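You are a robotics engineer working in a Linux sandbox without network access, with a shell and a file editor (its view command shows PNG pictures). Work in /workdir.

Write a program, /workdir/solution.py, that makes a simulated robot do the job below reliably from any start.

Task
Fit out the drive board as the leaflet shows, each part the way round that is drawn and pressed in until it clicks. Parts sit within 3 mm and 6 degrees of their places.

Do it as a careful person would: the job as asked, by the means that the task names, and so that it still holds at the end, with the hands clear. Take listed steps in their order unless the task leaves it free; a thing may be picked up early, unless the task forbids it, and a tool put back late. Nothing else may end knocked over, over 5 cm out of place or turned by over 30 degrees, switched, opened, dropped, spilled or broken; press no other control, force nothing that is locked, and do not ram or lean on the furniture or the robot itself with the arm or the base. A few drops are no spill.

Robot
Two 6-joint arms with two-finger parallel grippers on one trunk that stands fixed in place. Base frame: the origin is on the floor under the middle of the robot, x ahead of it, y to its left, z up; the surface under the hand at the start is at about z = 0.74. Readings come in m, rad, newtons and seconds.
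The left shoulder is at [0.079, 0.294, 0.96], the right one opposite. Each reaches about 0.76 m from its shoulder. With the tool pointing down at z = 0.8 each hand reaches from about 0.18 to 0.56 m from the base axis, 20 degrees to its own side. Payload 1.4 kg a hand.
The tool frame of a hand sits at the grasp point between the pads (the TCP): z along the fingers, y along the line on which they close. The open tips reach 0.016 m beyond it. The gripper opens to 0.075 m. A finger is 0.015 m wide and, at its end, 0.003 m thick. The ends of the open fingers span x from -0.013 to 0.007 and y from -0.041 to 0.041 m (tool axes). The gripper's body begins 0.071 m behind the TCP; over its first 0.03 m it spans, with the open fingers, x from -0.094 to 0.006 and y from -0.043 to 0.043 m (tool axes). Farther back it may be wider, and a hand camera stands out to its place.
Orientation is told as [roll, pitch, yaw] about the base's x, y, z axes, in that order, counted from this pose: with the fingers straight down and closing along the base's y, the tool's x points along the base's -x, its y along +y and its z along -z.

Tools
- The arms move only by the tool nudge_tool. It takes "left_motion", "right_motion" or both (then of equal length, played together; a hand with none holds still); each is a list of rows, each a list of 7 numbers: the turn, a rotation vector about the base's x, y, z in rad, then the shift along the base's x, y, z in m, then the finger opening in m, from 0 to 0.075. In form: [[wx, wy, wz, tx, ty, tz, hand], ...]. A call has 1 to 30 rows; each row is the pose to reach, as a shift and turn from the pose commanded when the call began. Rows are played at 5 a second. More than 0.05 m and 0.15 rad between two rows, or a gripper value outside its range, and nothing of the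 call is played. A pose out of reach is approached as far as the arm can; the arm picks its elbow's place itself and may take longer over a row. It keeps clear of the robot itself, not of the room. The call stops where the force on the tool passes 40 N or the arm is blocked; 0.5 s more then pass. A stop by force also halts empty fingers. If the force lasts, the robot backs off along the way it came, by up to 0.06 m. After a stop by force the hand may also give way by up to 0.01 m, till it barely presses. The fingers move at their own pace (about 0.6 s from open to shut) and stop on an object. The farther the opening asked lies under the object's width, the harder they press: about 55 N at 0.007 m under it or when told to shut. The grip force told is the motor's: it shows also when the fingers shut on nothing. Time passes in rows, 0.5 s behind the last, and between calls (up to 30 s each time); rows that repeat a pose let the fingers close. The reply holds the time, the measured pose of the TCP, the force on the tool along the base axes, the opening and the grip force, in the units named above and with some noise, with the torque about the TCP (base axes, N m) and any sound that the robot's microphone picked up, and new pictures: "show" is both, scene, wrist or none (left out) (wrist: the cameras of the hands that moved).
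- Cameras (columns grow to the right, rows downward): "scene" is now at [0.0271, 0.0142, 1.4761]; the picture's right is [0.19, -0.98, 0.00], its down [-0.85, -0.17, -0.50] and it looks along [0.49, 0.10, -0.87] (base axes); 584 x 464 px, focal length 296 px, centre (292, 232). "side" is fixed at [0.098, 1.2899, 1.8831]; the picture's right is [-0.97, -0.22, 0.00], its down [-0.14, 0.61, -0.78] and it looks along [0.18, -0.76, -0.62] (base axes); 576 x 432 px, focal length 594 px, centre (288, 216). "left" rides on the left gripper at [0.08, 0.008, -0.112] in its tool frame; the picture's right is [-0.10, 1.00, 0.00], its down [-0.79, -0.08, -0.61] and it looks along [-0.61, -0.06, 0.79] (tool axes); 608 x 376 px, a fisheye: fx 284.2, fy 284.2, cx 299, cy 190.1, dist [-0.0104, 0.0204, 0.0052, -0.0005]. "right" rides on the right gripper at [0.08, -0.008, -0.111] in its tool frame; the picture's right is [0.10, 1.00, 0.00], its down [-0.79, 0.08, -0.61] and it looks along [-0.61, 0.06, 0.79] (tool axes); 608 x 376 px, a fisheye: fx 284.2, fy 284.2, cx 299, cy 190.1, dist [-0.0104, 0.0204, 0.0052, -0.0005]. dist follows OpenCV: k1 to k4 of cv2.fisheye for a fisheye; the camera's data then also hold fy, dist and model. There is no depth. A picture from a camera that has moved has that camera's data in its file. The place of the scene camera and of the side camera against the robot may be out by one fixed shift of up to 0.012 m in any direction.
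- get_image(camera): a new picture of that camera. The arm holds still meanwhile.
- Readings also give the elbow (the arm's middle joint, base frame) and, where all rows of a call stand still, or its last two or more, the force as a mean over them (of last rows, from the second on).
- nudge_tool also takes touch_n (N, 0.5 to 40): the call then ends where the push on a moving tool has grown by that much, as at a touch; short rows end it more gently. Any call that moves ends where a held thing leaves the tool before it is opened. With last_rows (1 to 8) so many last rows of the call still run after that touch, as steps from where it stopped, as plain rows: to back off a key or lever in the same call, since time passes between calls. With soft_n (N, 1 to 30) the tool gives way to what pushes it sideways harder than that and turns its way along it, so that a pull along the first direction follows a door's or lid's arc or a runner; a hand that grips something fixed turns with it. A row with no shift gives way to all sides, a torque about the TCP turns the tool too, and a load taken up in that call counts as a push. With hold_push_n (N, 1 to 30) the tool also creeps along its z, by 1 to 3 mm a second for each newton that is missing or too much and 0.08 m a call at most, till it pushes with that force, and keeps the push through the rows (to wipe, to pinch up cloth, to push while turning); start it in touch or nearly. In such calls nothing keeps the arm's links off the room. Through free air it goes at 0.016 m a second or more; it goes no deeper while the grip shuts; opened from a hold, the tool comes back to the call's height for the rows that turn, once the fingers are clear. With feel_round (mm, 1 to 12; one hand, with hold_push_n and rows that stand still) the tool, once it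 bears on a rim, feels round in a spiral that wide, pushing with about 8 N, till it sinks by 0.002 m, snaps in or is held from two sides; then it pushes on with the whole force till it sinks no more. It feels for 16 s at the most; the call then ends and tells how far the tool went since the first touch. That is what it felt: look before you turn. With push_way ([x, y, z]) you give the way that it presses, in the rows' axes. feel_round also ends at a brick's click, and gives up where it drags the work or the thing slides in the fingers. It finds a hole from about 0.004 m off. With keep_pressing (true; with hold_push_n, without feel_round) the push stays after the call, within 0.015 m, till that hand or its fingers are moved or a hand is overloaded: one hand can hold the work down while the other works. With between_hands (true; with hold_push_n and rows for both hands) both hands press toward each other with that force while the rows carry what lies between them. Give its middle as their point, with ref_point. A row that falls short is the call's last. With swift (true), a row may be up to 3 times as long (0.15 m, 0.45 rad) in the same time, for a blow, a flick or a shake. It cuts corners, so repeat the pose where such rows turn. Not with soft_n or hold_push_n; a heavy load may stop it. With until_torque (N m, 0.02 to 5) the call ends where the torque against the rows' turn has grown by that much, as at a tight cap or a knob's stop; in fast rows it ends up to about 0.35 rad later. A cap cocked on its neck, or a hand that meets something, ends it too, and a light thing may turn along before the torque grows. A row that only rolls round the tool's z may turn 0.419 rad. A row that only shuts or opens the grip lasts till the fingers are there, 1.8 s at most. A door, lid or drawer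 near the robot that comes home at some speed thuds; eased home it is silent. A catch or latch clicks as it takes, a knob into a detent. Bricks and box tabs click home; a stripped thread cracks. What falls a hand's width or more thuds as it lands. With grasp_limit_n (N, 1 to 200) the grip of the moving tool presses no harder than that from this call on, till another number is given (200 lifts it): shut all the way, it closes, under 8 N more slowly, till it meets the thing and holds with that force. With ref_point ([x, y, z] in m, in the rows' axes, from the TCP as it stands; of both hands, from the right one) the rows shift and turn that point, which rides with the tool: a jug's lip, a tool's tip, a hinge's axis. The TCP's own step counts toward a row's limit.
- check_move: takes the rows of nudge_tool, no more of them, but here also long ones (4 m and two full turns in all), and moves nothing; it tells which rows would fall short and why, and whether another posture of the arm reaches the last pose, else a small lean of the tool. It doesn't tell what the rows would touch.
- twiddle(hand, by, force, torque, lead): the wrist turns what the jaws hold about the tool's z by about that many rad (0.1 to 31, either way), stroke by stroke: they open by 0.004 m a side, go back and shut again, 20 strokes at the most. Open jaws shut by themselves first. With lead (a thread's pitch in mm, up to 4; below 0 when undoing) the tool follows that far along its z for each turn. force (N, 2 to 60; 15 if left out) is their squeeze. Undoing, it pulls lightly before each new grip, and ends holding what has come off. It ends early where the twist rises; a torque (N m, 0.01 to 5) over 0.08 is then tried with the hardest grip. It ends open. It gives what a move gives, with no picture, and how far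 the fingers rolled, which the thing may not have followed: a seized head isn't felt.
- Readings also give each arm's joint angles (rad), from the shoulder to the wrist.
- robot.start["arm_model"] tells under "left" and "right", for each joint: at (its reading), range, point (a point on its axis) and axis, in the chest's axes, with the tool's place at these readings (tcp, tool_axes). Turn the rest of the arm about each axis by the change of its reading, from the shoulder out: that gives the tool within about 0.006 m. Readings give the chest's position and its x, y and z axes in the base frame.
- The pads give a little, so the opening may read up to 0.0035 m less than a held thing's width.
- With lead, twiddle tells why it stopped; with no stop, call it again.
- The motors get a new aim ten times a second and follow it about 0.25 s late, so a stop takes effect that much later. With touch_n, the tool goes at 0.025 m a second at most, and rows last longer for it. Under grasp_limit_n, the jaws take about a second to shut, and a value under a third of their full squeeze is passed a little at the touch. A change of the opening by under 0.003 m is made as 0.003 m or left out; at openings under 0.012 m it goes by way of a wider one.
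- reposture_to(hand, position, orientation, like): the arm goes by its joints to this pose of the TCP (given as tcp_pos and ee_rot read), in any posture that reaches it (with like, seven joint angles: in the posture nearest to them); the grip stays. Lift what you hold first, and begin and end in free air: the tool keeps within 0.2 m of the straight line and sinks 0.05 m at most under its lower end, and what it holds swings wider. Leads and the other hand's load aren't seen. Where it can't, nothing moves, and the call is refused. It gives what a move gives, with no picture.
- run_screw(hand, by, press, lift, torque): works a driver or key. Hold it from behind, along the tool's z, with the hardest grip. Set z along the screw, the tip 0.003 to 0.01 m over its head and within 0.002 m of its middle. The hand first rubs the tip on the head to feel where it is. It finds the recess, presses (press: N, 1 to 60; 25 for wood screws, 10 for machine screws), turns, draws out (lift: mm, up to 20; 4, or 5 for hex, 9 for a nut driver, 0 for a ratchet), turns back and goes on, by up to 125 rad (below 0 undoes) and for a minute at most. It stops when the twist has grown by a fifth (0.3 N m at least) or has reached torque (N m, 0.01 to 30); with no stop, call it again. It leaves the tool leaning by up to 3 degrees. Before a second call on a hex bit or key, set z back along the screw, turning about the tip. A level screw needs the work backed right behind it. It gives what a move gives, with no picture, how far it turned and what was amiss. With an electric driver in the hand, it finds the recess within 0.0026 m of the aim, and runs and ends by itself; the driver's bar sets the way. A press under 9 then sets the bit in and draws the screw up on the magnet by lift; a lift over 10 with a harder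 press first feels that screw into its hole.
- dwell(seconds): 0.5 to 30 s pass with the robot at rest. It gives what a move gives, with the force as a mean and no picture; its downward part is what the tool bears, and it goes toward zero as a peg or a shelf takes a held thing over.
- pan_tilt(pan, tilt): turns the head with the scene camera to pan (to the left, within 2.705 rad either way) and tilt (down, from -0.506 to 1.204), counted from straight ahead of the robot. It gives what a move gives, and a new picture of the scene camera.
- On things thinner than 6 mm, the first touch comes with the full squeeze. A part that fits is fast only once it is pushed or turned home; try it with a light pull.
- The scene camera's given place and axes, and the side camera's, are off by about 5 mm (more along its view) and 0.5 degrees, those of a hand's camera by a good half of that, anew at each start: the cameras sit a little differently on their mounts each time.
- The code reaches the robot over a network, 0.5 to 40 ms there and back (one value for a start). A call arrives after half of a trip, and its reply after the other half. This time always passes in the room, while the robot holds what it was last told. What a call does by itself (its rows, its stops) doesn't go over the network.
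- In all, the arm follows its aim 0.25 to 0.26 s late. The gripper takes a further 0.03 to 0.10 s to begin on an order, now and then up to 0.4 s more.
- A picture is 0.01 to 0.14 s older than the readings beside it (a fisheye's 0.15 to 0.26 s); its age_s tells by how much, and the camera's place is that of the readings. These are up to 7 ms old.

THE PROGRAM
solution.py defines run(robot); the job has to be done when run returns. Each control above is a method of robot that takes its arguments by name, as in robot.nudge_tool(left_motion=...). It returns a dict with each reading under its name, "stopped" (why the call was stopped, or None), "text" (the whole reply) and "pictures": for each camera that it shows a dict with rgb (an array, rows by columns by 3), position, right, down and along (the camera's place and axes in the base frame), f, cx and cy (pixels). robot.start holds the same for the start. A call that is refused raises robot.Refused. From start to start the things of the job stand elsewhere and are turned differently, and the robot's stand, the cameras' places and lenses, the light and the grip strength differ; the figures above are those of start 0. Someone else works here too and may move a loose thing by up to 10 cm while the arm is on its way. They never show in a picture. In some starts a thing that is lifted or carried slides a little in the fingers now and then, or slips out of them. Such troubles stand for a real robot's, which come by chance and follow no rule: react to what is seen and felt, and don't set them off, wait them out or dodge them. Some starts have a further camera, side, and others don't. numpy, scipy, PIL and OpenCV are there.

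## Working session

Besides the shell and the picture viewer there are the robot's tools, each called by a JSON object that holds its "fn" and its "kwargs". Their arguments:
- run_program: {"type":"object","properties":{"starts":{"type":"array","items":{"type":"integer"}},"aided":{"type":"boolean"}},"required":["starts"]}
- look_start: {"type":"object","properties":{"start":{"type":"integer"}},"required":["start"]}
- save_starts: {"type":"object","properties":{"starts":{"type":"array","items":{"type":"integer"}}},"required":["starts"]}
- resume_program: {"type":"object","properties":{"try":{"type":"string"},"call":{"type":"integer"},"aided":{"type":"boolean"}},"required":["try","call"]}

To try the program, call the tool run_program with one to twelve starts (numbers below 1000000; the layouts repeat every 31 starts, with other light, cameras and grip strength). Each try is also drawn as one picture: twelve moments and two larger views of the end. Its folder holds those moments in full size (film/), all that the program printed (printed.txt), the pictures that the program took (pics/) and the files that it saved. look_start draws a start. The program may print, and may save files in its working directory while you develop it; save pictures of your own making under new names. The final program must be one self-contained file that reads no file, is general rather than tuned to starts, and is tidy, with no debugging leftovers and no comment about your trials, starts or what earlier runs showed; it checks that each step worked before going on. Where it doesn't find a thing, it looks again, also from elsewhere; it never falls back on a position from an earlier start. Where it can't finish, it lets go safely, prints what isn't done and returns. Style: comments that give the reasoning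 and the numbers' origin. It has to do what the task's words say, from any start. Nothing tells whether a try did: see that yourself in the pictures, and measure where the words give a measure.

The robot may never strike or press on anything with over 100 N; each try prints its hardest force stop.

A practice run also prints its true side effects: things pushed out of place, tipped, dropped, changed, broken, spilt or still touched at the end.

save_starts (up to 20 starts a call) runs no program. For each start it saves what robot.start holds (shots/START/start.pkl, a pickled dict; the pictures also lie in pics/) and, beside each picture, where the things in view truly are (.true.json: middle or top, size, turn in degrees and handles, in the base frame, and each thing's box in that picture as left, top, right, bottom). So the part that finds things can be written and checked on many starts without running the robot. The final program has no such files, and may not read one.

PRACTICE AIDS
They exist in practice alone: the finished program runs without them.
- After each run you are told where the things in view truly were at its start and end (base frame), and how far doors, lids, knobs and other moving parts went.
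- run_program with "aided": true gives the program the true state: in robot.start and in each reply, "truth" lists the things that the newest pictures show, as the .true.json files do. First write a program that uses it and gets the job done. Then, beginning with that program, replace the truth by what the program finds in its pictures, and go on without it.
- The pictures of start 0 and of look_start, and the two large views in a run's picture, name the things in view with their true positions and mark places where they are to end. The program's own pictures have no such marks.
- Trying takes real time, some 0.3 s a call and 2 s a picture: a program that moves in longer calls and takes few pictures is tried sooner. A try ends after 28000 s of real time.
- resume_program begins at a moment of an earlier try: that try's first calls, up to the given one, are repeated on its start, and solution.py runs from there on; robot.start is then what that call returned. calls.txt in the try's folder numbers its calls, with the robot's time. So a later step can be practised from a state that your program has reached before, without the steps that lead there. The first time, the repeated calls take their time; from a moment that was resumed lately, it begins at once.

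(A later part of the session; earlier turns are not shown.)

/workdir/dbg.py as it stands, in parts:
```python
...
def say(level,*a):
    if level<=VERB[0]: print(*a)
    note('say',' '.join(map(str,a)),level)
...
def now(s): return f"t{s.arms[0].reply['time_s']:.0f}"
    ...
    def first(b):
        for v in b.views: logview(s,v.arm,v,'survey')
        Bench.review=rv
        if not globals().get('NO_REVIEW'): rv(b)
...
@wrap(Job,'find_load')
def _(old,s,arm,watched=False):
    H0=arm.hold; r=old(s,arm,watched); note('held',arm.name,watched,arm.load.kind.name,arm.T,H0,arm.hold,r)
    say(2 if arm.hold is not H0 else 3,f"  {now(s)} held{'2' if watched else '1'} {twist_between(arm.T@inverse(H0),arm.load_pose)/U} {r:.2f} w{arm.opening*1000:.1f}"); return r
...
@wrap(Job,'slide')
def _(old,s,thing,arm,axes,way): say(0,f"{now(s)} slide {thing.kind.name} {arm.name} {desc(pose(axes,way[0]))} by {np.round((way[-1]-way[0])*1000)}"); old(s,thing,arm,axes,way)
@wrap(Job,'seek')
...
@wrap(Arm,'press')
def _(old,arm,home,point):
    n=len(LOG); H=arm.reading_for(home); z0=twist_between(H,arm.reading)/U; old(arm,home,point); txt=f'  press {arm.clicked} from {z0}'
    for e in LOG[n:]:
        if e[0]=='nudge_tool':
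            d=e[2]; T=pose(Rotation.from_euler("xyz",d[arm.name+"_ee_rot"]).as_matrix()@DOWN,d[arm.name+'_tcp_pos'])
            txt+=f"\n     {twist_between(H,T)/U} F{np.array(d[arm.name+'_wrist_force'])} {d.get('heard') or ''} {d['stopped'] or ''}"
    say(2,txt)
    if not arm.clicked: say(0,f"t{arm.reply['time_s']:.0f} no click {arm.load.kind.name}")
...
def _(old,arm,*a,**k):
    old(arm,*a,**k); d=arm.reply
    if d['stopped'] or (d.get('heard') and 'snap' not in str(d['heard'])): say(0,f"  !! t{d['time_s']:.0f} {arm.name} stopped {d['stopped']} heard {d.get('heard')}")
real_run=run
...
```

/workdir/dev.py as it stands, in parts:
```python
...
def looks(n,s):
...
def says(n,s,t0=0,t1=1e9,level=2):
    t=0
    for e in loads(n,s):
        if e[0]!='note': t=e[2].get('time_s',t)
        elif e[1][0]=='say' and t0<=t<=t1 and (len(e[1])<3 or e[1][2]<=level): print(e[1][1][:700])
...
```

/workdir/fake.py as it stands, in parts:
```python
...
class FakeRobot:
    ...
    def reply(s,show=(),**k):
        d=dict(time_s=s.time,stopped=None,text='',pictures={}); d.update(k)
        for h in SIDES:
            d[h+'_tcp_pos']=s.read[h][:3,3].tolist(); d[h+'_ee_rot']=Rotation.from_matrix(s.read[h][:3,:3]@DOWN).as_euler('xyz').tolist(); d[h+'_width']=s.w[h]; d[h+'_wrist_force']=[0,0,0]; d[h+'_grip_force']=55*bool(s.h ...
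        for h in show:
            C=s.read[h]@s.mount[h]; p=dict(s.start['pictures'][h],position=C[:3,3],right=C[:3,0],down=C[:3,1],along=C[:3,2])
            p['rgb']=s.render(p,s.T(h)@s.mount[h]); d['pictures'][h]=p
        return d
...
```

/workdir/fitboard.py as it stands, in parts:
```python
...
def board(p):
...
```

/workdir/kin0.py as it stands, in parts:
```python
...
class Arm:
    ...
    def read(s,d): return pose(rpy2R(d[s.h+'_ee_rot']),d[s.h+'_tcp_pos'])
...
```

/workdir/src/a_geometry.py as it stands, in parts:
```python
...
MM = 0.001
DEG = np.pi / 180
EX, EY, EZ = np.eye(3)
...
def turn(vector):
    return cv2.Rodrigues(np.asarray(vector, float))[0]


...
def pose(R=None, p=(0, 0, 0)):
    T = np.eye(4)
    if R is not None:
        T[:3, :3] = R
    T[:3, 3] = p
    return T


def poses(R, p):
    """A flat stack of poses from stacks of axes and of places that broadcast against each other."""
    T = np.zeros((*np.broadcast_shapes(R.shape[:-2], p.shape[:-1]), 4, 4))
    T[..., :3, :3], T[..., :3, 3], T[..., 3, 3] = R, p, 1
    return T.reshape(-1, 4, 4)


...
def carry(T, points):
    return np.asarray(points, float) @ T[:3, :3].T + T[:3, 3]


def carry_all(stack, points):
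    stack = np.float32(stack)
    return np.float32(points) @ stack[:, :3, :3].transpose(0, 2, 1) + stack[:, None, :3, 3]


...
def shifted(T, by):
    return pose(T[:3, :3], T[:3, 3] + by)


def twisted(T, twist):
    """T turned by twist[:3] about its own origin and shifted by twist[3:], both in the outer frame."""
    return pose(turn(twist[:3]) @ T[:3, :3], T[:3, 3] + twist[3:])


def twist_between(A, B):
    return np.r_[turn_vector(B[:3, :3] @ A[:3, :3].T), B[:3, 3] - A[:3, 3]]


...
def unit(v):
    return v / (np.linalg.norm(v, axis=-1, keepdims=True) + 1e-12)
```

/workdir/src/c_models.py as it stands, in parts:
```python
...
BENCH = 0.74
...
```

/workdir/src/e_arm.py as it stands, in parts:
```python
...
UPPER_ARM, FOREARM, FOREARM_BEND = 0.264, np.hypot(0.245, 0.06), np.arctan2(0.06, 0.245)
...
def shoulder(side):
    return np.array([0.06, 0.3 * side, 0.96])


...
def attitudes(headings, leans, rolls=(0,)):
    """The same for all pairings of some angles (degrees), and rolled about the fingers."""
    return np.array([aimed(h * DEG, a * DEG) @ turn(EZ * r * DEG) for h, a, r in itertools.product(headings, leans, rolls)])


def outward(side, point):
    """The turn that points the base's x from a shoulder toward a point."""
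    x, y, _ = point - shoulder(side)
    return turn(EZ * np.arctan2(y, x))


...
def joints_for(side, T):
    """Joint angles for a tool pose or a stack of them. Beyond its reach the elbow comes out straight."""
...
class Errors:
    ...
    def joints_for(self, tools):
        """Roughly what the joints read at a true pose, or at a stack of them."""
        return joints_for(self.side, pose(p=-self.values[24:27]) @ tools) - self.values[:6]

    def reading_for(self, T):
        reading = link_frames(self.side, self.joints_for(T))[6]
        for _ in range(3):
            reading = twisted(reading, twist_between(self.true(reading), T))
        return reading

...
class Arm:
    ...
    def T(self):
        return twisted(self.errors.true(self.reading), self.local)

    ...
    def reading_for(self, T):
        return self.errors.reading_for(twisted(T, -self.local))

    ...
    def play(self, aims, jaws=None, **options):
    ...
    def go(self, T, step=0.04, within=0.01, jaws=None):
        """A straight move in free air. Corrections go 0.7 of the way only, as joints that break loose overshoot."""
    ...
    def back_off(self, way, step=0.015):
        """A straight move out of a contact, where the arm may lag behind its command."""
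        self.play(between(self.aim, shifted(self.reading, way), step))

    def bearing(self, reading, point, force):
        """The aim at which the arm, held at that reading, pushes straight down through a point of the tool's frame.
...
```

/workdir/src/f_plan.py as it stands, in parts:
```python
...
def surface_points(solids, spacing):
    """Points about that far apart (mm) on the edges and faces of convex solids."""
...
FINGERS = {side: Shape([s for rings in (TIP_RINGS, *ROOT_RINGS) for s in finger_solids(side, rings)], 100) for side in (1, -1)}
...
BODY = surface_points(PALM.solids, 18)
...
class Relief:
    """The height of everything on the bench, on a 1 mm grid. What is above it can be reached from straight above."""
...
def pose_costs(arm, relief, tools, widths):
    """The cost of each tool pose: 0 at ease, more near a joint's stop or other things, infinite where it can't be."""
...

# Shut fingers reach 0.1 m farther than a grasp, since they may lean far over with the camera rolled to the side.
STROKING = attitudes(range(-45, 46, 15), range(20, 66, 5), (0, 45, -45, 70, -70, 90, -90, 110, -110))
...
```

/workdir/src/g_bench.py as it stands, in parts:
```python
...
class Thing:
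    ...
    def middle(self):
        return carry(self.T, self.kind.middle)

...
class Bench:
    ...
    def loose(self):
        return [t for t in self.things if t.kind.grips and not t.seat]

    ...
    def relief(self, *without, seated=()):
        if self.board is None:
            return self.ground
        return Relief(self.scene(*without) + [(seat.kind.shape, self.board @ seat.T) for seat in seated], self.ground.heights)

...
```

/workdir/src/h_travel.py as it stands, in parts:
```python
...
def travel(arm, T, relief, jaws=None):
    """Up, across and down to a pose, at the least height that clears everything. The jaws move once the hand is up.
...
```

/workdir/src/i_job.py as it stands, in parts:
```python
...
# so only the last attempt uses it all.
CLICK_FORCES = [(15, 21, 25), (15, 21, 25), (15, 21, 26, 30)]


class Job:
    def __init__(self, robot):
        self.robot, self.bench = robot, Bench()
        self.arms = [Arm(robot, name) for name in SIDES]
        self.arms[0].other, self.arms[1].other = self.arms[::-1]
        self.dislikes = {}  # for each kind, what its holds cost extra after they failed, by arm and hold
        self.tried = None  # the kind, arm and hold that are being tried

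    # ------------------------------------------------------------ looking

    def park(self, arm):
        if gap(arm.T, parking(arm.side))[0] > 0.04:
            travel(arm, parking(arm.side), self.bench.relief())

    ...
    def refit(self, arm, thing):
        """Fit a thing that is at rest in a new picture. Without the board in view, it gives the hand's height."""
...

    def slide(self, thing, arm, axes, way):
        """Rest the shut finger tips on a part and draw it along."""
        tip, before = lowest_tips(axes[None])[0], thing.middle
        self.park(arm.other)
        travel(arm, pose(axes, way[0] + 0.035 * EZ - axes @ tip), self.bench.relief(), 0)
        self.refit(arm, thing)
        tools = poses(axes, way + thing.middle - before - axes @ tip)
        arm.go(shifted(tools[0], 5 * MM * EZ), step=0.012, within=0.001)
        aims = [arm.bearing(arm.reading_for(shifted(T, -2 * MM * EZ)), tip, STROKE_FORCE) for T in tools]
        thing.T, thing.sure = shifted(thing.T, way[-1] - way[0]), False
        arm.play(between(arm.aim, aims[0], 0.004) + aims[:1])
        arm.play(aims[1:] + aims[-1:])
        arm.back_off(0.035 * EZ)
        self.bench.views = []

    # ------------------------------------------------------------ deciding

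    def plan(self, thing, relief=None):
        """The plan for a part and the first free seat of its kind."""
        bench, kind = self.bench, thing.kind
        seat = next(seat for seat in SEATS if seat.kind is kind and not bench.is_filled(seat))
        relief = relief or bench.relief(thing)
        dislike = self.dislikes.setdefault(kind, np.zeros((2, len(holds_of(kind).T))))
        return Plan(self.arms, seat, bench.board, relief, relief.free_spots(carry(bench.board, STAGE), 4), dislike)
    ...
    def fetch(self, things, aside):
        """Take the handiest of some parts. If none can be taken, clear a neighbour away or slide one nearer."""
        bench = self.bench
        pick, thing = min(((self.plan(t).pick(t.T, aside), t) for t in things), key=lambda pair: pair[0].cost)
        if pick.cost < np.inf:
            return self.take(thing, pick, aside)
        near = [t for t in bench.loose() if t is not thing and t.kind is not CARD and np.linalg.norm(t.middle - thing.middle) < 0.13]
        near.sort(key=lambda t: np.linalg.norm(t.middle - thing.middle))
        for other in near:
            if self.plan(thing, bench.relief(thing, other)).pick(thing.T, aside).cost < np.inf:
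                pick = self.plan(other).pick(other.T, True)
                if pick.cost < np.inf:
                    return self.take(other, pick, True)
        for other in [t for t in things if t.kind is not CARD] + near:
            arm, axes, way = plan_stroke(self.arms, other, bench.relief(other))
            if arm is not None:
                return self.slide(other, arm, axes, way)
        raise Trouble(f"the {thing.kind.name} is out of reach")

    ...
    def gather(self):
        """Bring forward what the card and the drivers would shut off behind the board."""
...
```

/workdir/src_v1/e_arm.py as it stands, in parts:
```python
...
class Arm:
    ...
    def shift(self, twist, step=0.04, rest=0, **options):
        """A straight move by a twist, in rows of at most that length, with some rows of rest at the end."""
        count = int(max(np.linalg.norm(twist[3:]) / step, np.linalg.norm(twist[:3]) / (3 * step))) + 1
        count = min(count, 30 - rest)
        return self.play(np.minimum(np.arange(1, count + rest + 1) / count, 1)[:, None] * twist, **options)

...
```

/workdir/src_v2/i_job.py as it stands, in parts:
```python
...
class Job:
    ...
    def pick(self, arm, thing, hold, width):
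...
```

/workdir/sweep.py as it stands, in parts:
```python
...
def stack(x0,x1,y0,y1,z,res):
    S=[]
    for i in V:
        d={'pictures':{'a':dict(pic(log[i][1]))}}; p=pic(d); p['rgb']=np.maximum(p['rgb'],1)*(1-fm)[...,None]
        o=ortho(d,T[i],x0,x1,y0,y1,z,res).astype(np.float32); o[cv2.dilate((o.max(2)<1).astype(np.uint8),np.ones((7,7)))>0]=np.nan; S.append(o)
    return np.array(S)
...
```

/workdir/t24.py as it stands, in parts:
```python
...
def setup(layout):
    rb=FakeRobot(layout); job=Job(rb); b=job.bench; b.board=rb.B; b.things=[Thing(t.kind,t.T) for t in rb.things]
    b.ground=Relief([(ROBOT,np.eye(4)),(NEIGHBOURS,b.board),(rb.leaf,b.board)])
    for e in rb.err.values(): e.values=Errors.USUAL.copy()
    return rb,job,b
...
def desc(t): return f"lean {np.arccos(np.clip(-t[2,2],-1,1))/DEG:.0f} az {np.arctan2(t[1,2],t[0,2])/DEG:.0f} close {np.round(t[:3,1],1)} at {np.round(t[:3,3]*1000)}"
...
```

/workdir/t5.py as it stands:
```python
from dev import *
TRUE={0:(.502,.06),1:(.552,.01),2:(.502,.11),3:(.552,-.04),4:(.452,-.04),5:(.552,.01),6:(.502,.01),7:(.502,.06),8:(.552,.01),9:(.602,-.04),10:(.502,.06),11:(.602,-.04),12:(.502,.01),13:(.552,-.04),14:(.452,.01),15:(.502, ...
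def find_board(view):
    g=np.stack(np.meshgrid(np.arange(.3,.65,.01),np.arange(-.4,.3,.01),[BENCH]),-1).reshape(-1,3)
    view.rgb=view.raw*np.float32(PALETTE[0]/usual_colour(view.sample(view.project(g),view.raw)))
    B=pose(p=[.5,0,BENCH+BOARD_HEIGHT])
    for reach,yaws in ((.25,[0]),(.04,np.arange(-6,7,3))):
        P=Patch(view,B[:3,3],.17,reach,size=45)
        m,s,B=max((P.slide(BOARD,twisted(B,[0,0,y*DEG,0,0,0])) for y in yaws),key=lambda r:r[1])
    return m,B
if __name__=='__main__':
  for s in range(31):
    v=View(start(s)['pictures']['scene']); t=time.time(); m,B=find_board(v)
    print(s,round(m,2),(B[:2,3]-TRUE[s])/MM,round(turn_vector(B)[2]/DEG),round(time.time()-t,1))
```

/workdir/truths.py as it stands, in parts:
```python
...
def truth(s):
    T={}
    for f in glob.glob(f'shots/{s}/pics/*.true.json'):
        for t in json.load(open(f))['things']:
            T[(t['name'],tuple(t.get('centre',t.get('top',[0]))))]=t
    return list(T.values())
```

```bash
cd /workdir && python3 - <<'E'
def sub(f,a,b):
    s=open(f).read(); assert s.count(a)==1,(f,a,s.count(a)); open(f,'w').write(s.replace(a,b))
def between(f,a,b,new):
    s=open(f).read(); i=s.index(a); j=s.index(b,i) if b else len(s); open(f,'w').write(s[:i]+new+s[j:])
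J='src/i_job.py'; P='src/f_plan.py'
between(P,'# Shut fingers reach 0.1 m farther',None,'''# Shut fingers reach 0.06 m farther than a grasp, since they may lean far over with the camera rolled to the side.
STROKING = attitudes(range(-45, 46, 15), range(20, 66, 5), (0, 45, -45, 70, -70, 90, -90, 110, -110))
GRASPING = attitudes((-20, 0, 20), range(0, 46, 9))
STROKE_CELL, STROKE_STEPS, RUN_UP = 0.008, 18, 6
SHUT_TIPS = np.vstack([surface_points(FINGERS[side].solids[:2], 5) for side in (1, -1)])
SHUT_REST = np.vstack([surface_points(FINGERS[side].solids[2:], 9) for side in (1, -1)] + [BODY])


def lowest_tips(axes):
    """For each attitude, the point of the shut finger tips (in the tool's frame) that touches down first."""
    corners = np.array([(x, y, 16) for x in (7, -7) for y in (3, -3)]) * MM
    weight = np.exp(-(corners @ axes[:, 2].T).T / (0.3 * MM))
    return weight @ corners / weight.sum(1, keepdims=True)


def tips_at(axes, points):
    """Tool poses that put the shut tips on each of the points, in each attitude."""
    return poses(axes[:, None], points - np.einsum("nab,nb->na", axes, lowest_tips(axes))[:, None])


def stroke_costs(arm, relief, axes, points):
    """The cost of having the tips on each point (columns) in each attitude (rows). The elbow may be nearly straight."""
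    tools = tips_at(axes, points)
    ease = arm.ease(tools) + 0.13
    cost, which = np.full(len(tools), np.inf), np.flatnonzero(ease > 0)
    tips, rest = (carry_all(tools[which], points) for points in (SHUT_TIPS, SHUT_REST))
    room = np.minimum(relief.room(tips, 2), relief.room(rest, 4) - 2 * MM)
    cost[which] = np.where(room > MM, 2 * np.exp(-ease[which] / 0.15) + 2 * np.exp(-np.abs(room) / (4 * MM)), np.inf)
    return cost.reshape(len(axes), -1)


def ways_out(arms, thing, relief):
    """On a grid about a part: the cost of sliding it from each cell to where it can be grasped, and each cell's toll."""
    centre, top = carry(thing.T, thing.kind.weight_centre), carry(thing.T, thing.kind.shape.corners)[:, 2].max()
    steps = np.arange(-30, 31) * STROKE_CELL
    cells = np.stack(np.broadcast_arrays(centre[0] + steps[:, None], centre[1] + steps[None], BENCH + MM), -1)
    # The part may rub along the board where it has to, but the way leads through the open where there is room.
    rubbing, narrow = (relief.room(cells[..., None, :], margin) < 0 for margin in (16, 26))
    rubbing[29:32, 29:32] = False
    open_cells = np.nonzero(~rubbing & (cells[..., 0] > 0.25))
    distance, toll = np.full((2, *rubbing.shape), np.inf)
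    for arm in arms:
        axes, at = outward(arm.side, centre) @ GRASPING, cells[open_cells] + EZ * max(1.5 * MM, top - BENCH - 0.019)
        tools = tips_at(axes, at)
        tools[:, :2, 3] += 3 * MM * tools[:, :2, 2]
        graspable = pose_costs(arm, relief, tools, round(2 * thing.kind.radius, 3)).reshape(len(axes), -1).min(0) < 1.4
        distance[open_cells] = np.where(graspable, 0, distance[open_cells])
        toll[open_cells] = np.where(np.linalg.norm((at - shoulder(arm.side))[:, :2], axis=1) < 0.745, 1 + narrow[open_cells], toll[open_cells])
    # Where it lies no grasp was found, whatever this rough test says.
    distance[np.hypot(steps[:, None], steps[None]) < 0.025] = np.inf
    for _ in range(90):
        distance = np.minimum(distance, toll + minimum_filter(distance, footprint=[[0, 1, 0], [1, 1, 1], [0, 1, 0]]))
        distance = np.minimum(distance, 1.41 * toll + minimum_filter(distance, 3))
    return distance, toll


class Stroke:
    """A straight way of the shut finger tips in one attitude, the force (N) they bear down with, and the part's shift."""

    def __init__(self, cost, arm=None, axes=None, way=None, force=0, shift=None):
        self.cost, self.arm, self.axes, self.way, self.force, self.shift = cost, arm, axes, way, force, shift


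def plan_stroke(arms, thing, relief):
    """The best stroke for bringing a part toward a place where a hand can grasp it.

    A flat part is drawn along under the tips. A tall one would tip over that way, so it is pushed, as low as can be.
    """
    corners, centre = carry(thing.T, thing.kind.shape.corners), carry(thing.T, thing.kind.weight_centre)
    height, own = corners[:, 2].max() - BENCH, Relief([(thing.kind.shape, thing.T)])
    distance, toll = ways_out(arms, thing, relief)
    best = Stroke(np.inf)
    for arm in arms:
        towards, contacts = outward(arm.side, centre), []
        if height < 0.017:
            level = thing.T[:3, np.argsort(np.abs(thing.T[2, :3]))[:2]]
            for offset in itertools.product((0, -7 * MM, 7 * MM), repeat=2):
                point = np.r_[(centre + level @ offset)[:2], BENCH + height]
                if all(own.room(point[None] + level @ step, 0) < 2 * MM for step in 3 * MM * np.vstack([np.eye(2), -np.eye(2)])):
                    contacts.append((point, 5, np.linalg.norm(offset) / 0.007))
        contacts += [(np.r_[centre[:2], BENCH + z] + 3 * MM * towards[:, 0], 0, z / 0.008) for z in (0.005, 0.011, 0.017) if z < height - 0.007]
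        for point, force, price in contacts:
            axes = towards @ STROKING
            at_start = stroke_costs(arm, relief, axes, point[None])[:, 0]
            order = np.argsort(at_start)[:50]
            axes = axes[order[at_start[order] < np.inf]]
            for angle in np.arange(0, 360, 15) * DEG if len(axes) else ():
                heading = turn(EZ * angle)[:, 0]
                index = tuple(np.round(30 + np.arange(STROKE_STEPS)[:, None] * heading[:2]).astype(int).T)
                left = np.where(np.arange(STROKE_STEPS) < (STROKE_STEPS if force else 9), distance[index] + 0.4 * np.cumsum(toll[index]), np.inf)
                ends = [end for end in range(3, STROKE_STEPS) if left[end] < min(left[0], best.cost - price)]
                if not ends or force and ((corners - point) @ heading).max() < 0.8 * height:
                    continue
                way = point + STROKE_CELL * np.arange(-RUN_UP, ends[-1] + 1)[:, None] * heading
                costs, firsts = stroke_costs(arm, relief, axes, way), np.full(len(axes), RUN_UP)
                if not force:
                    # The tips come down at the last place before the part that is clear of it.
                    clear = own.room(carry_all(tips_at(axes, way[:RUN_UP]), SHUT_TIPS), 3).reshape(len(axes), -1) > 2 * MM
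                    firsts = np.where(clear, np.arange(RUN_UP), 0).max(1)
                    costs[~clear.any(1)] = np.inf
                for k, end in itertools.product(range(len(axes)), ends):
                    span = slice(firsts[k], firsts[k] + end + 1 + (not force))
                    cost = 2 * costs[k, span].max() + left[end] + price
                    if cost < best.cost:
                        best = Stroke(cost, arm, axes[k], way[span], force, end * STROKE_CELL * heading)
    return best
''')
between(J,'    def slide(','    # ------------------------------------------------------------ deciding','''    def slide(self, thing, stroke):
        """Come down with the shut finger tips on or behind a part, and move it along the bench."""
        arm, tip, before = stroke.arm, lowest_tips(stroke.axes[None])[0], thing.middle
        self.strokes += 1
        self.park(arm.other)
        travel(arm, tips_at(stroke.axes[None], stroke.way[0] + 0.03 * EZ)[0], self.bench.relief(), 0)
        self.refit(arm, thing)
        tools = tips_at(stroke.axes[None], stroke.way + (thing.middle - before) * [1, 1, 0])
        arm.go(shifted(tools[0], EZ * (5 * MM if stroke.force else 0)), step=0.008, within=0.001)
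        if stroke.force:
            aims = [arm.bearing(arm.reading_for(shifted(T, -MM * EZ)), tip, stroke.force) for T in tools]
        else:
            aims = [twisted(arm.aim, twist_between(arm.reading_for(tools[0]), arm.reading_for(T))) for T in tools]
        thing.T, thing.sure, self.bench.views = shifted(thing.T, stroke.shift), False, []
        arm.play(between(arm.aim, aims[0], 0.004) + aims[:1])
        if not arm.reply["stopped"]:
            arm.play(aims[1:] + aims[-1:])
        arm.back_off(0.03 * EZ + 4 * MM * unit((shoulder(arm.side) - arm.T[:3, 3]) * [1, 1, 0]), 0.008)

''')
sub(J,'''            arm, axes, way = plan_stroke(self.arms, other, bench.relief(other))
            if arm is not None:
                return self.slide(other, arm, axes, way)
''','''            stroke = plan_stroke(self.arms, other, bench.relief(other))
            if stroke.cost < np.inf and self.strokes < MOST_STROKES:
                return self.slide(other, stroke)
''')
sub(J,'''        self.tried = None  # the kind, arm and hold that are being tried
''','''        self.tried = None  # the kind, arm and hold that are being tried
        self.strokes = 0
''')
sub(J,'''(15, 21, 26, 30)]
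''','''(15, 21, 26, 30)]
MOST_STROKES = 14
''')
s=open('dbg.py').read()
s=s.replace('''def _(old,s,arm,watched=False):
    H0=arm.hold; r=old(s,arm,watched);''','''def _(old,s,arm,slips=()):
    watched=True; H0=arm.hold; r=old(s,arm,slips);''')
s=s.replace('''def _(old,s,thing,arm,axes,way): say(0,f"{now(s)} slide {thing.kind.name} {arm.name} {desc(pose(axes,way[0]))} by {np.round((way[-1]-way[0])*1000)}"); old(s,thing,arm,axes,way)''','''def _(old,s,thing,k): say(0,f"{now(s)} slide {thing.kind.name} at {np.round(thing.middle[:2]*1000)} {k.arm.name} F{k.force} {desc(pose(k.axes,k.way[0]))} by {np.round(k.shift[:2]*1000)}"); old(s,thing,k)''')
s=s.replace('def _(old,arm,home,point):','def _(old,arm,home,point,forces):').replace('old(arm,home,point);','old(arm,home,point,forces);')
s=s.replace('''    if d['stopped'] or (d''','''    if 'out of reach' in d['text']: say(0 if 'meet' in d['text'] else 1,f"  !! t{d['time_s']:.0f} {arm.name} {d['text'][d['text'].index('out of reach')+44:][:60]}")
    if d['stopped'] or (d''').replace("stopped {d['stopped']} heard","{str(d['stopped'])[:90]} heard")
open('dbg.py','w').write(s)
E
cat t24.py | head -30
```

```text
from fake import *
def setup(layout):
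    rb=FakeRobot(layout); job=Job(rb); b=job.bench; b.board=rb.B; b.things=[Thing(t.kind,t.T) for t in rb.things]
    b.ground=Relief([(ROBOT,np.eye(4)),(NEIGHBOURS,b.board),(rb.leaf,b.board)])
    for e in rb.err.values(): e.values=Errors.USUAL.copy()
    return rb,job,b
def put(rb,arm,T):
    rb.read[arm.name]=rb.cmd[arm.name]=arm.errors.reading_for(T); arm.take(rb.reply()); arm.aim=arm.reading
def desc(t): return f"lean {np.arccos(np.clip(-t[2,2],-1,1))/DEG:.0f} az {np.arctan2(t[1,2],t[0,2])/DEG:.0f} close {np.round(t[:3,1],1)} at {np.round(t[:3,3]*1000)}"
if __name__=='__main__':
  import __main__
  for layout in map(int,sys.argv[1:]):
    rb,job,b=setup(layout); rng=np.random.default_rng(0); rb.nudge_tool=lambda **k: rb.reply()
    for seat in SEATS:
        thing=next(t for t in b.loose() if t.kind is seat.kind); b.take(thing); plan=job.plan(thing); H=plan.holds
        ks=np.argwhere(plan.seated<plan.seated.min()+1.2); txt=''
        for k,n in ks[rng.permutation(len(ks))[:4]]:
            arm=job.arms[k]; arm.load,arm.hold,arm.width,arm.meant=thing,H.T[n],H.width[n],n; rb.w[arm.name]=arm.width; rb.w[arm.other.name]=.075
            _,goal=plan.seat_pose(arm); mouth=shifted(goal,EZ*seat.depth)
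            put(rb,arm,shifted(mouth,.025*EZ)@arm.hold); put(rb,arm.other,parking(arm.other.side))
            res=[]; ov,ot=viewpoint,travel
            def vp(*a):
                res.append('novp'); r=ov(*a); res[-1]=r; return r
            g=Job.post_watcher.__globals__; g['viewpoint']=vp; Arm.follow=lambda *a,**k:None
            r=job.post_watcher(arm,mouth); g['viewpoint']=ov
            if r:
                eye=((res[0]@arm.other.mount)-mouth)[:3,3]; own=((mouth@arm.hold@arm.mount)-mouth)[:3,3]
                txt+=f" ok d{np.linalg.norm(eye)*1000:.0f} a{np.arccos(unit(eye)@unit(own))/DEG:.0f} e{np.arcsin(unit(eye)[2])/DEG:.0f} |"
            else: txt+=f" {'NOVP' if isinstance(res[0],str) else 'NOWAY'} {arm.name} {desc(arm.T)} |"
            arm.load=None
```

```bash
cd /workdir && python3 - <<'E'
def between(f,a,b,new):
    s=open(f).read(); i=s.index(a); j=s.index(b,i) if b else len(s); open(f,'w').write(s[:i]+new+s[j:])
between('src/i_job.py','        arm.go(shifted(tools[0], EZ * (5 * MM','        thing.T, thing.sure, self.bench.views','''        arm.go(shifted(tools[0], 5 * MM * EZ), step=0.008, within=0.001)
        aims = [arm.bearing(arm.reading_for(T), tip, stroke.force) for T in tools]
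''')
E
cat > t40.py <<'E'
from t24 import *
for layout in map(int,sys.argv[1:]):
    rb,job,b=setup(layout)
    def take(thing,pick,aside):
        print(f"  {layout} take {thing.kind.name} {pick.arm.name} {pick.cost:.1f} {desc(thing.T@pick.hold)}"); b.things.remove(thing)
    def slide(thing,k):
        job.strokes+=1; q=joints_for(k.arm.side,tips_at(k.axes[None],k.way))
        print(f"  {layout} slide {thing.kind.name} at {np.round(thing.middle[:2]*1000)} {k.arm.name} F{k.force} c{k.cost:.1f} {desc(pose(k.axes,k.way[0]))} by {np.round(k.shift[:2]*1000)} elbow {q[:,2].min()-FOREARM_BEND:.2f} {time.time()-t0:.0f}s"); thing.T=shifted(thing.T,k.shift)
    job.take,job.slide=take,slide
    for _ in range(14):
        t0=time.time()
        try:
            if job.gather(): break
        except Trouble as e: print(' ',layout,e); break
E
(python3 t40.py 11 16 25 22 13 > /tmp/a.txt & python3 t40.py 9 1 3 27 5 8 24 > /tmp/b.txt; wait); cat /tmp/a.txt /tmp/b.txt | grep -v lacks
```

```text
  11 the yellow fuse is out of reach
  16 slide relay at [677.  -1.] right F0 c12.8 lean 40 az 41 close [-0.8 -0.2 -0.6] at [670.  21. 757.] by [ 17. -62.] elbow 0.21 13s
  25 slide loop jumper at [683. -17.] left F5 c7.8 lean 45 az -27 close [-0.6  0.3 -0.7] at [684. -18. 754.] by [  0. 120.] elbow 0.45 12s
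  22 slide yellow fuse at [ 678. -109.] right F5 c2.3 lean 40 az 33 close [-0.8  0.3 -0.5] at [ 680. -104.  750.] by [ 12. -21.] elbow 0.57 9s
  22 the relay is out of reach
  13 slide blue fuse at [720. 134.] left F5 c3.2 lean 55 az -14 close [0.6 0.2 0.8] at [725. 136. 750.] by [-32.   0.] elbow 0.85 7s
  13 take blue fuse left 11.0 lean 50 az 0 close [-0.  1. -0.] at [687. 134. 758.]
  9 slide yellow fuse at [755. 168.] left F5 c2.8 lean 60 az -25 close [0.6 0.1 0.8] at [754. 173. 750.] by [-28.  28.] elbow 0.84 21s
  9 slide green fuse at [722.  98.] left F5 c2.4 lean 55 az -17 close [-0.5  0.2 -0.8] at [719. 102. 750.] by [-12.  21.] elbow 0.89 16s
  9 slide relay at [719.  28.] left F0 c35.0 lean 50 az -8 close [-0.6  0.4 -0.7] at [713.  54. 757.] by [  6. -23.] elbow 0.38 13s
  9 slide relay at [725.   5.] left F0 c32.9 lean 50 az -9 close [-0.6  0.1 -0.8] at [727.  40. 757.] by [ -0. -24.] elbow 0.33 15s
  9 the relay is out of reach
  3 slide blue fuse at [678.  65.] left F5 c3.2 lean 50 az -51 close [0.8 0.1 0.5] at [683.  66. 750.] by [ 0. 48.] elbow 0.78 9s
  27 slide blue fuse at [683. -69.] right F5 c8.2 lean 40 az 21 close [0.3 0.9 0.5] at [681. -65. 750.] by [ -0. -88.] elbow 0.33 3s
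  27 slide blue fuse at [ 683. -157.] right F5 c20.1 lean 40 az 28 close [-0.8  0.4 -0.5] at [ 681. -153.  750.] by [ 23. -23.] elbow 0.58 4s
  5 slide relay at [667.  66.] left F0 c6.6 lean 45 az -66 close [ 0.9 -0.2  0.5] at [663.  38. 757.] by [12. 46.] elbow 0.49 15s
  5 take relay left 8.1 lean 42 az -15 close [0.3 1.  0. ] at [674. 114. 763.]
  24 slide blue fuse at [640. -12.] right F5 c3.0 lean 40 az -3 close [0.6 0.7 0.5] at [639.  -7. 750.] by [-10. -39.] elbow 0.60 5s
  24 take blue fuse right 8.3 lean 36 az 9 close [-0.1  1.   0. ] at [624. -52. 759.]
```

```bash
cd /workdir && cat > t41.py <<'E'
from t24 import *
layout=int(sys.argv[1]); rb,job,b=setup(layout)
thing=max([t for t in b.loose() if t.kind.name==sys.argv[2]],key=lambda t:t.middle[0]); relief=b.relief(thing); print(thing.middle,b.board[:3,3])
own=Relief([(thing.kind.shape,thing.T)]); c=carry(thing.T,thing.kind.weight_centre); top=carry(thing.T,thing.kind.shape.corners)[:,2].max()
FINE=attitudes(range(-45,46,5),range(20,76,2),range(-110,111,10))
for arm in job.arms:
  for z in (top,BENCH+.017):
    for dx,dy in [(0,0),(-7,0),(7,0),(-7,10*arm.side),(0,10*arm.side),(7,10*arm.side),(3,-22*arm.side)]:
        p=np.r_[c[:2]+np.array([dx,dy])*MM,z]; txt=''
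        for A in (STROKING,FINE):
            axes=outward(arm.side,c)@A; ease=arm.ease(tips_at(axes,p[None]))+.3; k=stroke_costs(arm,relief,axes,p[None])[:,0]
            txt+=f" | reach {(ease>.17).sum()} ok {(k<np.inf).sum()} best {k.min():.1f} {desc(pose(axes[k.argmin()]))[:40] if k.min()<9 else ''}"
        print(arm.name,round((z-BENCH)*1000),dx,dy,f"{np.linalg.norm((p-shoulder(arm.side))[:2])*1000:.0f}",txt)
    if top<BENCH+.017: break
E
python3 t41.py 11 "yellow fuse" | grep -v lacks;  python3 t41.py 9 relay | grep -v lacks
```

```text
[ 0.72 -0.01  0.74] [ 0.6  -0.04  0.77]
left 10 0 0 736  | reach 57 ok 0 best inf  | reach 1866 ok 0 best inf 
left 10 -7 0 730  | reach 71 ok 0 best inf  | reach 2310 ok 0 best inf 
left 10 7 0 742  | reach 39 ok 0 best inf  | reach 1429 ok 0 best inf 
left 10 -7 10 726  | reach 86 ok 0 best inf  | reach 2617 ok 0 best inf 
left 10 0 10 732  | reach 68 ok 0 best inf  | reach 2168 ok 0 best inf 
left 10 7 10 738  | reach 48 ok 0 best inf  | reach 1712 ok 0 best inf 
left 10 3 -22 748  | reach 27 ok 0 best inf  | reach 1029 ok 0 best inf 
right 10 0 0 728  | reach 76 ok 0 best inf  | reach 2414 ok 0 best inf 
right 10 -7 0 722  | reach 100 ok 0 best inf  | reach 2878 ok 0 best inf 
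right 10 7 0 735  | reach 59 ok 0 best inf  | reach 1933 ok 0 best inf 
right 10 -7 -10 718  | reach 112 ok 0 best inf  | reach 3144 ok 0 best inf 
right 10 0 -10 725  | reach 94 ok 0 best inf  | reach 2677 ok 0 best inf 
right 10 7 -10 731  | reach 68 ok 0 best inf  | reach 2226 ok 0 best inf 
right 10 3 22 740  | reach 44 ok 0 best inf  | reach 1559 ok 0 best inf 
[0.72 0.03 0.75] [ 0.6  -0.04  0.77]
left 27 0 0 714  | reach 129 ok 53 best 0.2 lean 50 az -8 close [-0.6  0.1 -0.8] at  | reach 3512 ok 834 best 0.2 lean 54 az -48 close [ 0.6 -0.2  0.8] at
left 27 -7 0 707  | reach 146 ok 68 best 0.3 lean 55 az -38 close [0.8 0.3 0.6] at [0 | reach 3951 ok 1075 best 0.3 lean 56 az -38 close [0.7 0.2 0.6] at [0
left 27 7 0 720  | reach 107 ok 40 best 0.3 lean 55 az -38 close [ 0.6 -0.1  0.8] at | reach 3080 ok 643 best 0.2 lean 54 az -43 close [ 0.5 -0.3  0.8] at
left 27 -7 10 704  | reach 160 ok 85 best 0.2 lean 55 az -38 close [0.8 0.3 0.6] at [0 | reach 4215 ok 1309 best 0.2 lean 56 az -38 close [0.7 0.2 0.6] at [0
left 27 0 10 710  | reach 138 ok 67 best 0.2 lean 55 az -53 close [ 0.6 -0.2  0.8] at | reach 3778 ok 1045 best 0.2 lean 56 az -53 close [ 0.6 -0.2  0.8] at
left 27 7 10 717  | reach 121 ok 55 best 0.2 lean 55 az -38 close [ 0.6 -0.1  0.8] at | reach 3346 ok 822 best 0.2 lean 52 az -43 close [ 0.6 -0.3  0.8] at
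left 27 3 -22 725  | reach 93 ok 27 best 0.4 lean 55 az -38 close [ 0.6 -0.1  0.8] at | reach 2729 ok 409 best 0.4 lean 56 az -43 close [ 0.6 -0.1  0.8] at
left 17 0 0 714  | reach 129 ok 13 best 1.4 lean 45 az -8 close [-0.7  0.1 -0.7] at  | reach 3470 ok 187 best 1.2 lean 54 az -53 close [ 0.7 -0.1  0.7] at
left 17 -7 0 707  | reach 144 ok 3 best 1.8 lean 50 az -23 close [-0.4  0.5 -0.7] at | reach 3922 ok 58 best 1.6 lean 44 az -8 close [-0.7  0.3 -0.7] at 
left 17 7 0 720  | reach 106 ok 10 best 1.3 lean 50 az -38 close [ 0.7 -0.1  0.7] at | reach 3028 ok 175 best 1.0 lean 52 az -8 close [-0.6  0.3 -0.8] at 
left 17 -7 10 704  | reach 159 ok 4 best 1.7 lean 50 az -38 close [0.8 0.3 0.5] at [0 | reach 4182 ok 95 best 1.3 lean 44 az -8 close [-0.7  0.3 -0.7] at 
left 17 0 10 710  | reach 138 ok 18 best 1.1 lean 45 az -8 close [-0.7  0.1 -0.7] at  | reach 3749 ok 279 best 1.1 lean 54 az -53 close [ 0.7 -0.1  0.7] at
left 17 7 10 717  | reach 119 ok 16 best 1.0 lean 50 az -38 close [ 0.7 -0.1  0.7] at | reach 3297 ok 266 best 0.9 lean 52 az -48 close [ 0.6 -0.2  0.7] at
left 17 3 -22 725  | reach 88 ok 3 best 1.9 lean 50 az -8 close [-0.6  0.1 -0.8] at  | reach 2669 ok 41 best 1.5 lean 54 az -43 close [ 0.6 -0.1  0.8] at
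right 27 0 0 734  | reach 69 ok 10 best 0.9 lean 55 az 41 close [-0.6 -0.1 -0.8] at  | reach 2185 ok 158 best 0.6 lean 56 az 36 close [-0.5 -0.2 -0.8] at 
right 27 -7 0 727  | reach 85 ok 15 best 0.8 lean 55 az 11 close [0.5 0.4 0.8] at [0. | reach 2598 ok 260 best 0.5 lean 54 az 11 close [0.5 0.3 0.8] at [0.
right 27 7 0 740  | reach 47 ok 5 best 1.3 lean 55 az 11 close [0.6 0.1 0.8] at [0. | reach 1733 ok 85 best 1.0 lean 58 az 16 close [0.5 0.3 0.8] at [0.
right 27 -7 -10 723  | reach 101 ok 20 best 0.7 lean 55 az 11 close [0.5 0.4 0.8] at [0. | reach 2902 ok 334 best 0.5 lean 54 az 1 close [0.5 0.4 0.8] at [0. 
right 27 0 -10 729  | reach 79 ok 13 best 0.9 lean 55 az 11 close [0.5 0.4 0.8] at [0. | reach 2479 ok 223 best 0.7 lean 52 az 41 close [-0.5 -0.4 -0.8] at 
right 27 7 -10 736  | reach 62 ok 9 best 1.1 lean 55 az 11 close [0.6 0.1 0.8] at [0. | reach 2040 ok 133 best 0.7 lean 58 az 11 close [0.4 0.4 0.8] at [0.
right 27 3 22 746  | reach 36 ok 3 best 1.6 lean 60 az 41 close [-0.6 -0.1 -0.8] at  | reach 1305 ok 20 best 1.4 lean 58 az 46 close [-0.5 -0.3 -0.8] at 
right 17 0 0 734  | reach 63 ok 0 best inf  | reach 2097 ok 0 best inf 
right 17 -7 0 727  | reach 83 ok 0 best inf  | reach 2539 ok 0 best inf 
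right 17 7 0 740  | reach 44 ok 0 best inf  | reach 1652 ok 0 best inf 
right 17 -7 -10 723  | reach 100 ok 0 best inf  | reach 2844 ok 0 best inf 
right 17 0 -10 729  | reach 76 ok 0 best inf  | reach 2410 ok 1 best 3.2 lean 50 az 11 close [0.6 0.3 0.8] at [0.
right 17 7 -10 736  | reach 58 ok 0 best inf  | reach 1950 ok 0 best inf 
right 17 3 22 746  | reach 32 ok 0 best inf  | reach 1214 ok 0 best inf 
```

```bash
cd /workdir && cat > t42.py <<'E'
from t24 import *
layout=int(sys.argv[1]); rb,job,b=setup(layout)
thing=max([t for t in b.loose() if t.kind.name==sys.argv[2]],key=lambda t:t.middle[0]); relief=b.relief(thing); print(thing.middle*1000,b.board[:3,3],carry(thing.T,thing.kind.weight_centre)*1000,[t for t in truth(layout) if 'fuse' in t['name']])
c=carry(thing.T,thing.kind.weight_centre); top=carry(thing.T,thing.kind.shape.corners)[:,2].max()
FINE=attitudes(range(-45,46,5),range(40,66,2),range(-110,111,10))
for arm in job.arms:
    for dx,dy in [(0,0),(-7,0),(7,0),(-7,10*arm.side),(0,10*arm.side),(7,10*arm.side),(9,12*arm.side)]:
        p=np.r_[c[:2]+np.array([dx,dy])*MM,top]; txt=''
        for A in (STROKING,FINE):
          for bend in (.17,.1):
            axes=outward(arm.side,c)@A; tools=tips_at(axes,p[None]); ok=arm.ease(tools)+.3>bend; tools=tools[ok]
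            r1,r2=relief.room(carry_all(tools,SHUT_TIPS),0),relief.room(carry_all(tools,SHUT_REST),0); k=np.minimum(r1,r2).argmax()
            txt+=f" | {r1[k]*1000:.1f} {r2[k]*1000:.1f}"+(f" {desc(tools[k])[:38]}" if bend<.15 else '')
        print(arm.name,dx,dy,f"{np.linalg.norm((p-shoulder(arm.side))[:2])*1000:.0f}",txt)
E
python3 t42.py 11 "yellow fuse" | grep -v lacks; python3 -c "
from t26 import *
for v in looks(13,11)[:1]:
    for k,T in v.things: pass
" ; grep -a "yellow" runs/013_start11/printed.txt | head -3
```

```text
[723.   -10.   744.56] [ 0.6  -0.04  0.77] [727.94  -9.22 744.73] [{'name': 'blade fuse', 'centre': [0.723, -0.01, 0.745], 'size': [0.01, 0.03, 0.034], 'yaw': -171.0, 'tilt': 88, 'foot_top_z': [0.739, 0.751]}, {'name': 'blade fuse', 'centre': [0.717, 0.2, 0.745], 'size': [0.01, 0.03, 0.034], 'yaw': -64.0, 'tilt': 88, 'foot_top_z': [0.739, 0.751]}, {'name': 'blade fuse', 'centre': [0.383, 0.187, 0.745], 'size': [0.01, 0.03, 0.034], 'yaw': 66.0, 'tilt': 88, 'foot_top_z': [0.739, 0.751], 'box': [140, 154, 160, 174]}]
left 0 0 736  | 10.1 -3.4 | 10.1 -3.4 lean 60 az -40 close [0.7 0.3 0.6] at  | 10.1 -1.4 | 10.1 -1.4 lean 52 az -15 close [-0.6  0.2 -0.8] 
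left -7 0 730  | -2.8 -2.8 | -2.8 -2.8 lean 50 az -10 close [-0.6  0.1 -0.8]  | -1.0 -1.0 | -0.8 -0.8 lean 52 az -10 close [-0.5  0.4 -0.7] 
left 7 0 742  | 10.1 -5.9 | 10.1 -5.9 lean 55 az -10 close [-0.6  0.1 -0.8]  | 10.1 -4.4 | 10.1 -4.4 lean 54 az -15 close [-0.6  0.2 -0.8] 
left -7 10 726  | -2.8 -3.7 | -1.2 -1.2 lean 55 az -40 close [0.8 0.3 0.6] at  | -0.1 -0.1 | -0.1 -0.1 lean 50 az -15 close [-0.6  0.3 -0.8] 
left 0 10 732  | 10.1 0.3 | 10.1 0.3 lean 50 az -10 close [-0.6  0.1 -0.8]  | 10.1 0.3 | 10.1 0.3 lean 50 az -15 close [-0.6  0.2 -0.8] 
left 7 10 738  | 10.1 -3.4 | 10.1 -3.4 lean 60 az -40 close [0.7 0.3 0.6] at  | 0.0 -3.9 | 10.1 -1.4 lean 52 az -10 close [-0.6  0.1 -0.8] 
left 9 12 739  | 10.1 -5.9 | 10.1 -3.4 lean 60 az -40 close [0.7 0.3 0.6] at  | 0.4 -3.9 | 0.4 -3.9 lean 54 az -45 close [ 0.5 -0.3  0.8] 
right 0 0 728  | 10.1 -2.9 | 10.1 -2.9 lean 50 az 9 close [0.6 0.1 0.8] at [7 | 10.1 -0.9 | 10.1 0.4 lean 50 az -1 close [0.6 0.2 0.8] at [
right -7 0 722  | 0.2 -3.2 | 0.2 -3.2 lean 50 az 39 close [-0.7 -0.1 -0.7] a | -1.0 -1.9 | -1.0 -1.9 lean 50 az 49 close [-0.7 -0.2 -0.7] a
right 7 0 735  | 7.1 -4.9 | 7.1 -4.9 lean 55 az 39 close [-0.6 -0.1 -0.8] a | 7.5 -3.8 | 1.1 -2.3 lean 52 az 44 close [-0.6 -0.3 -0.8] a
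right -7 -10 718  | -1.0 -1.9 | -1.0 -1.9 lean 50 az 54 close [-0.6 -0.3 -0.7] a | -1.0 -1.9 | 1.2 -1.4 lean 48 az 39 close [-0.7 -0.1 -0.7] a
right 0 -10 725  | 1.3 -4.3 | 5.0 -1.9 lean 50 az 39 close [-0.7 -0.1 -0.7] a | 10.1 1.5 | 10.1 1.5 lean 48 az -1 close [ 0.7 -0.   0.7] a
right 7 -10 731  | 10.1 -3.6 | 10.1 -3.6 lean 50 az 9 close [0.6 0.1 0.8] at [7 | 1.1 -2.4 | 1.1 -2.4 lean 52 az 44 close [-0.6 -0.3 -0.8] a
right 9 -12 732  | 10.1 -2.9 | 10.1 -2.9 lean 50 az 9 close [0.6 0.1 0.8] at [7 | 1.9 -2.4 | 1.9 -2.4 lean 52 az 39 close [-0.6 -0.2 -0.8] a
t49 slide yellow fuse right lean 55 az 24 close [-0.6  0.1 -0.8] at [729.  -8. 750.] by [ 19. -70.   0.]
t97 seek ['yellow fuse']
Trying again: the yellow fuse is out of reach
```

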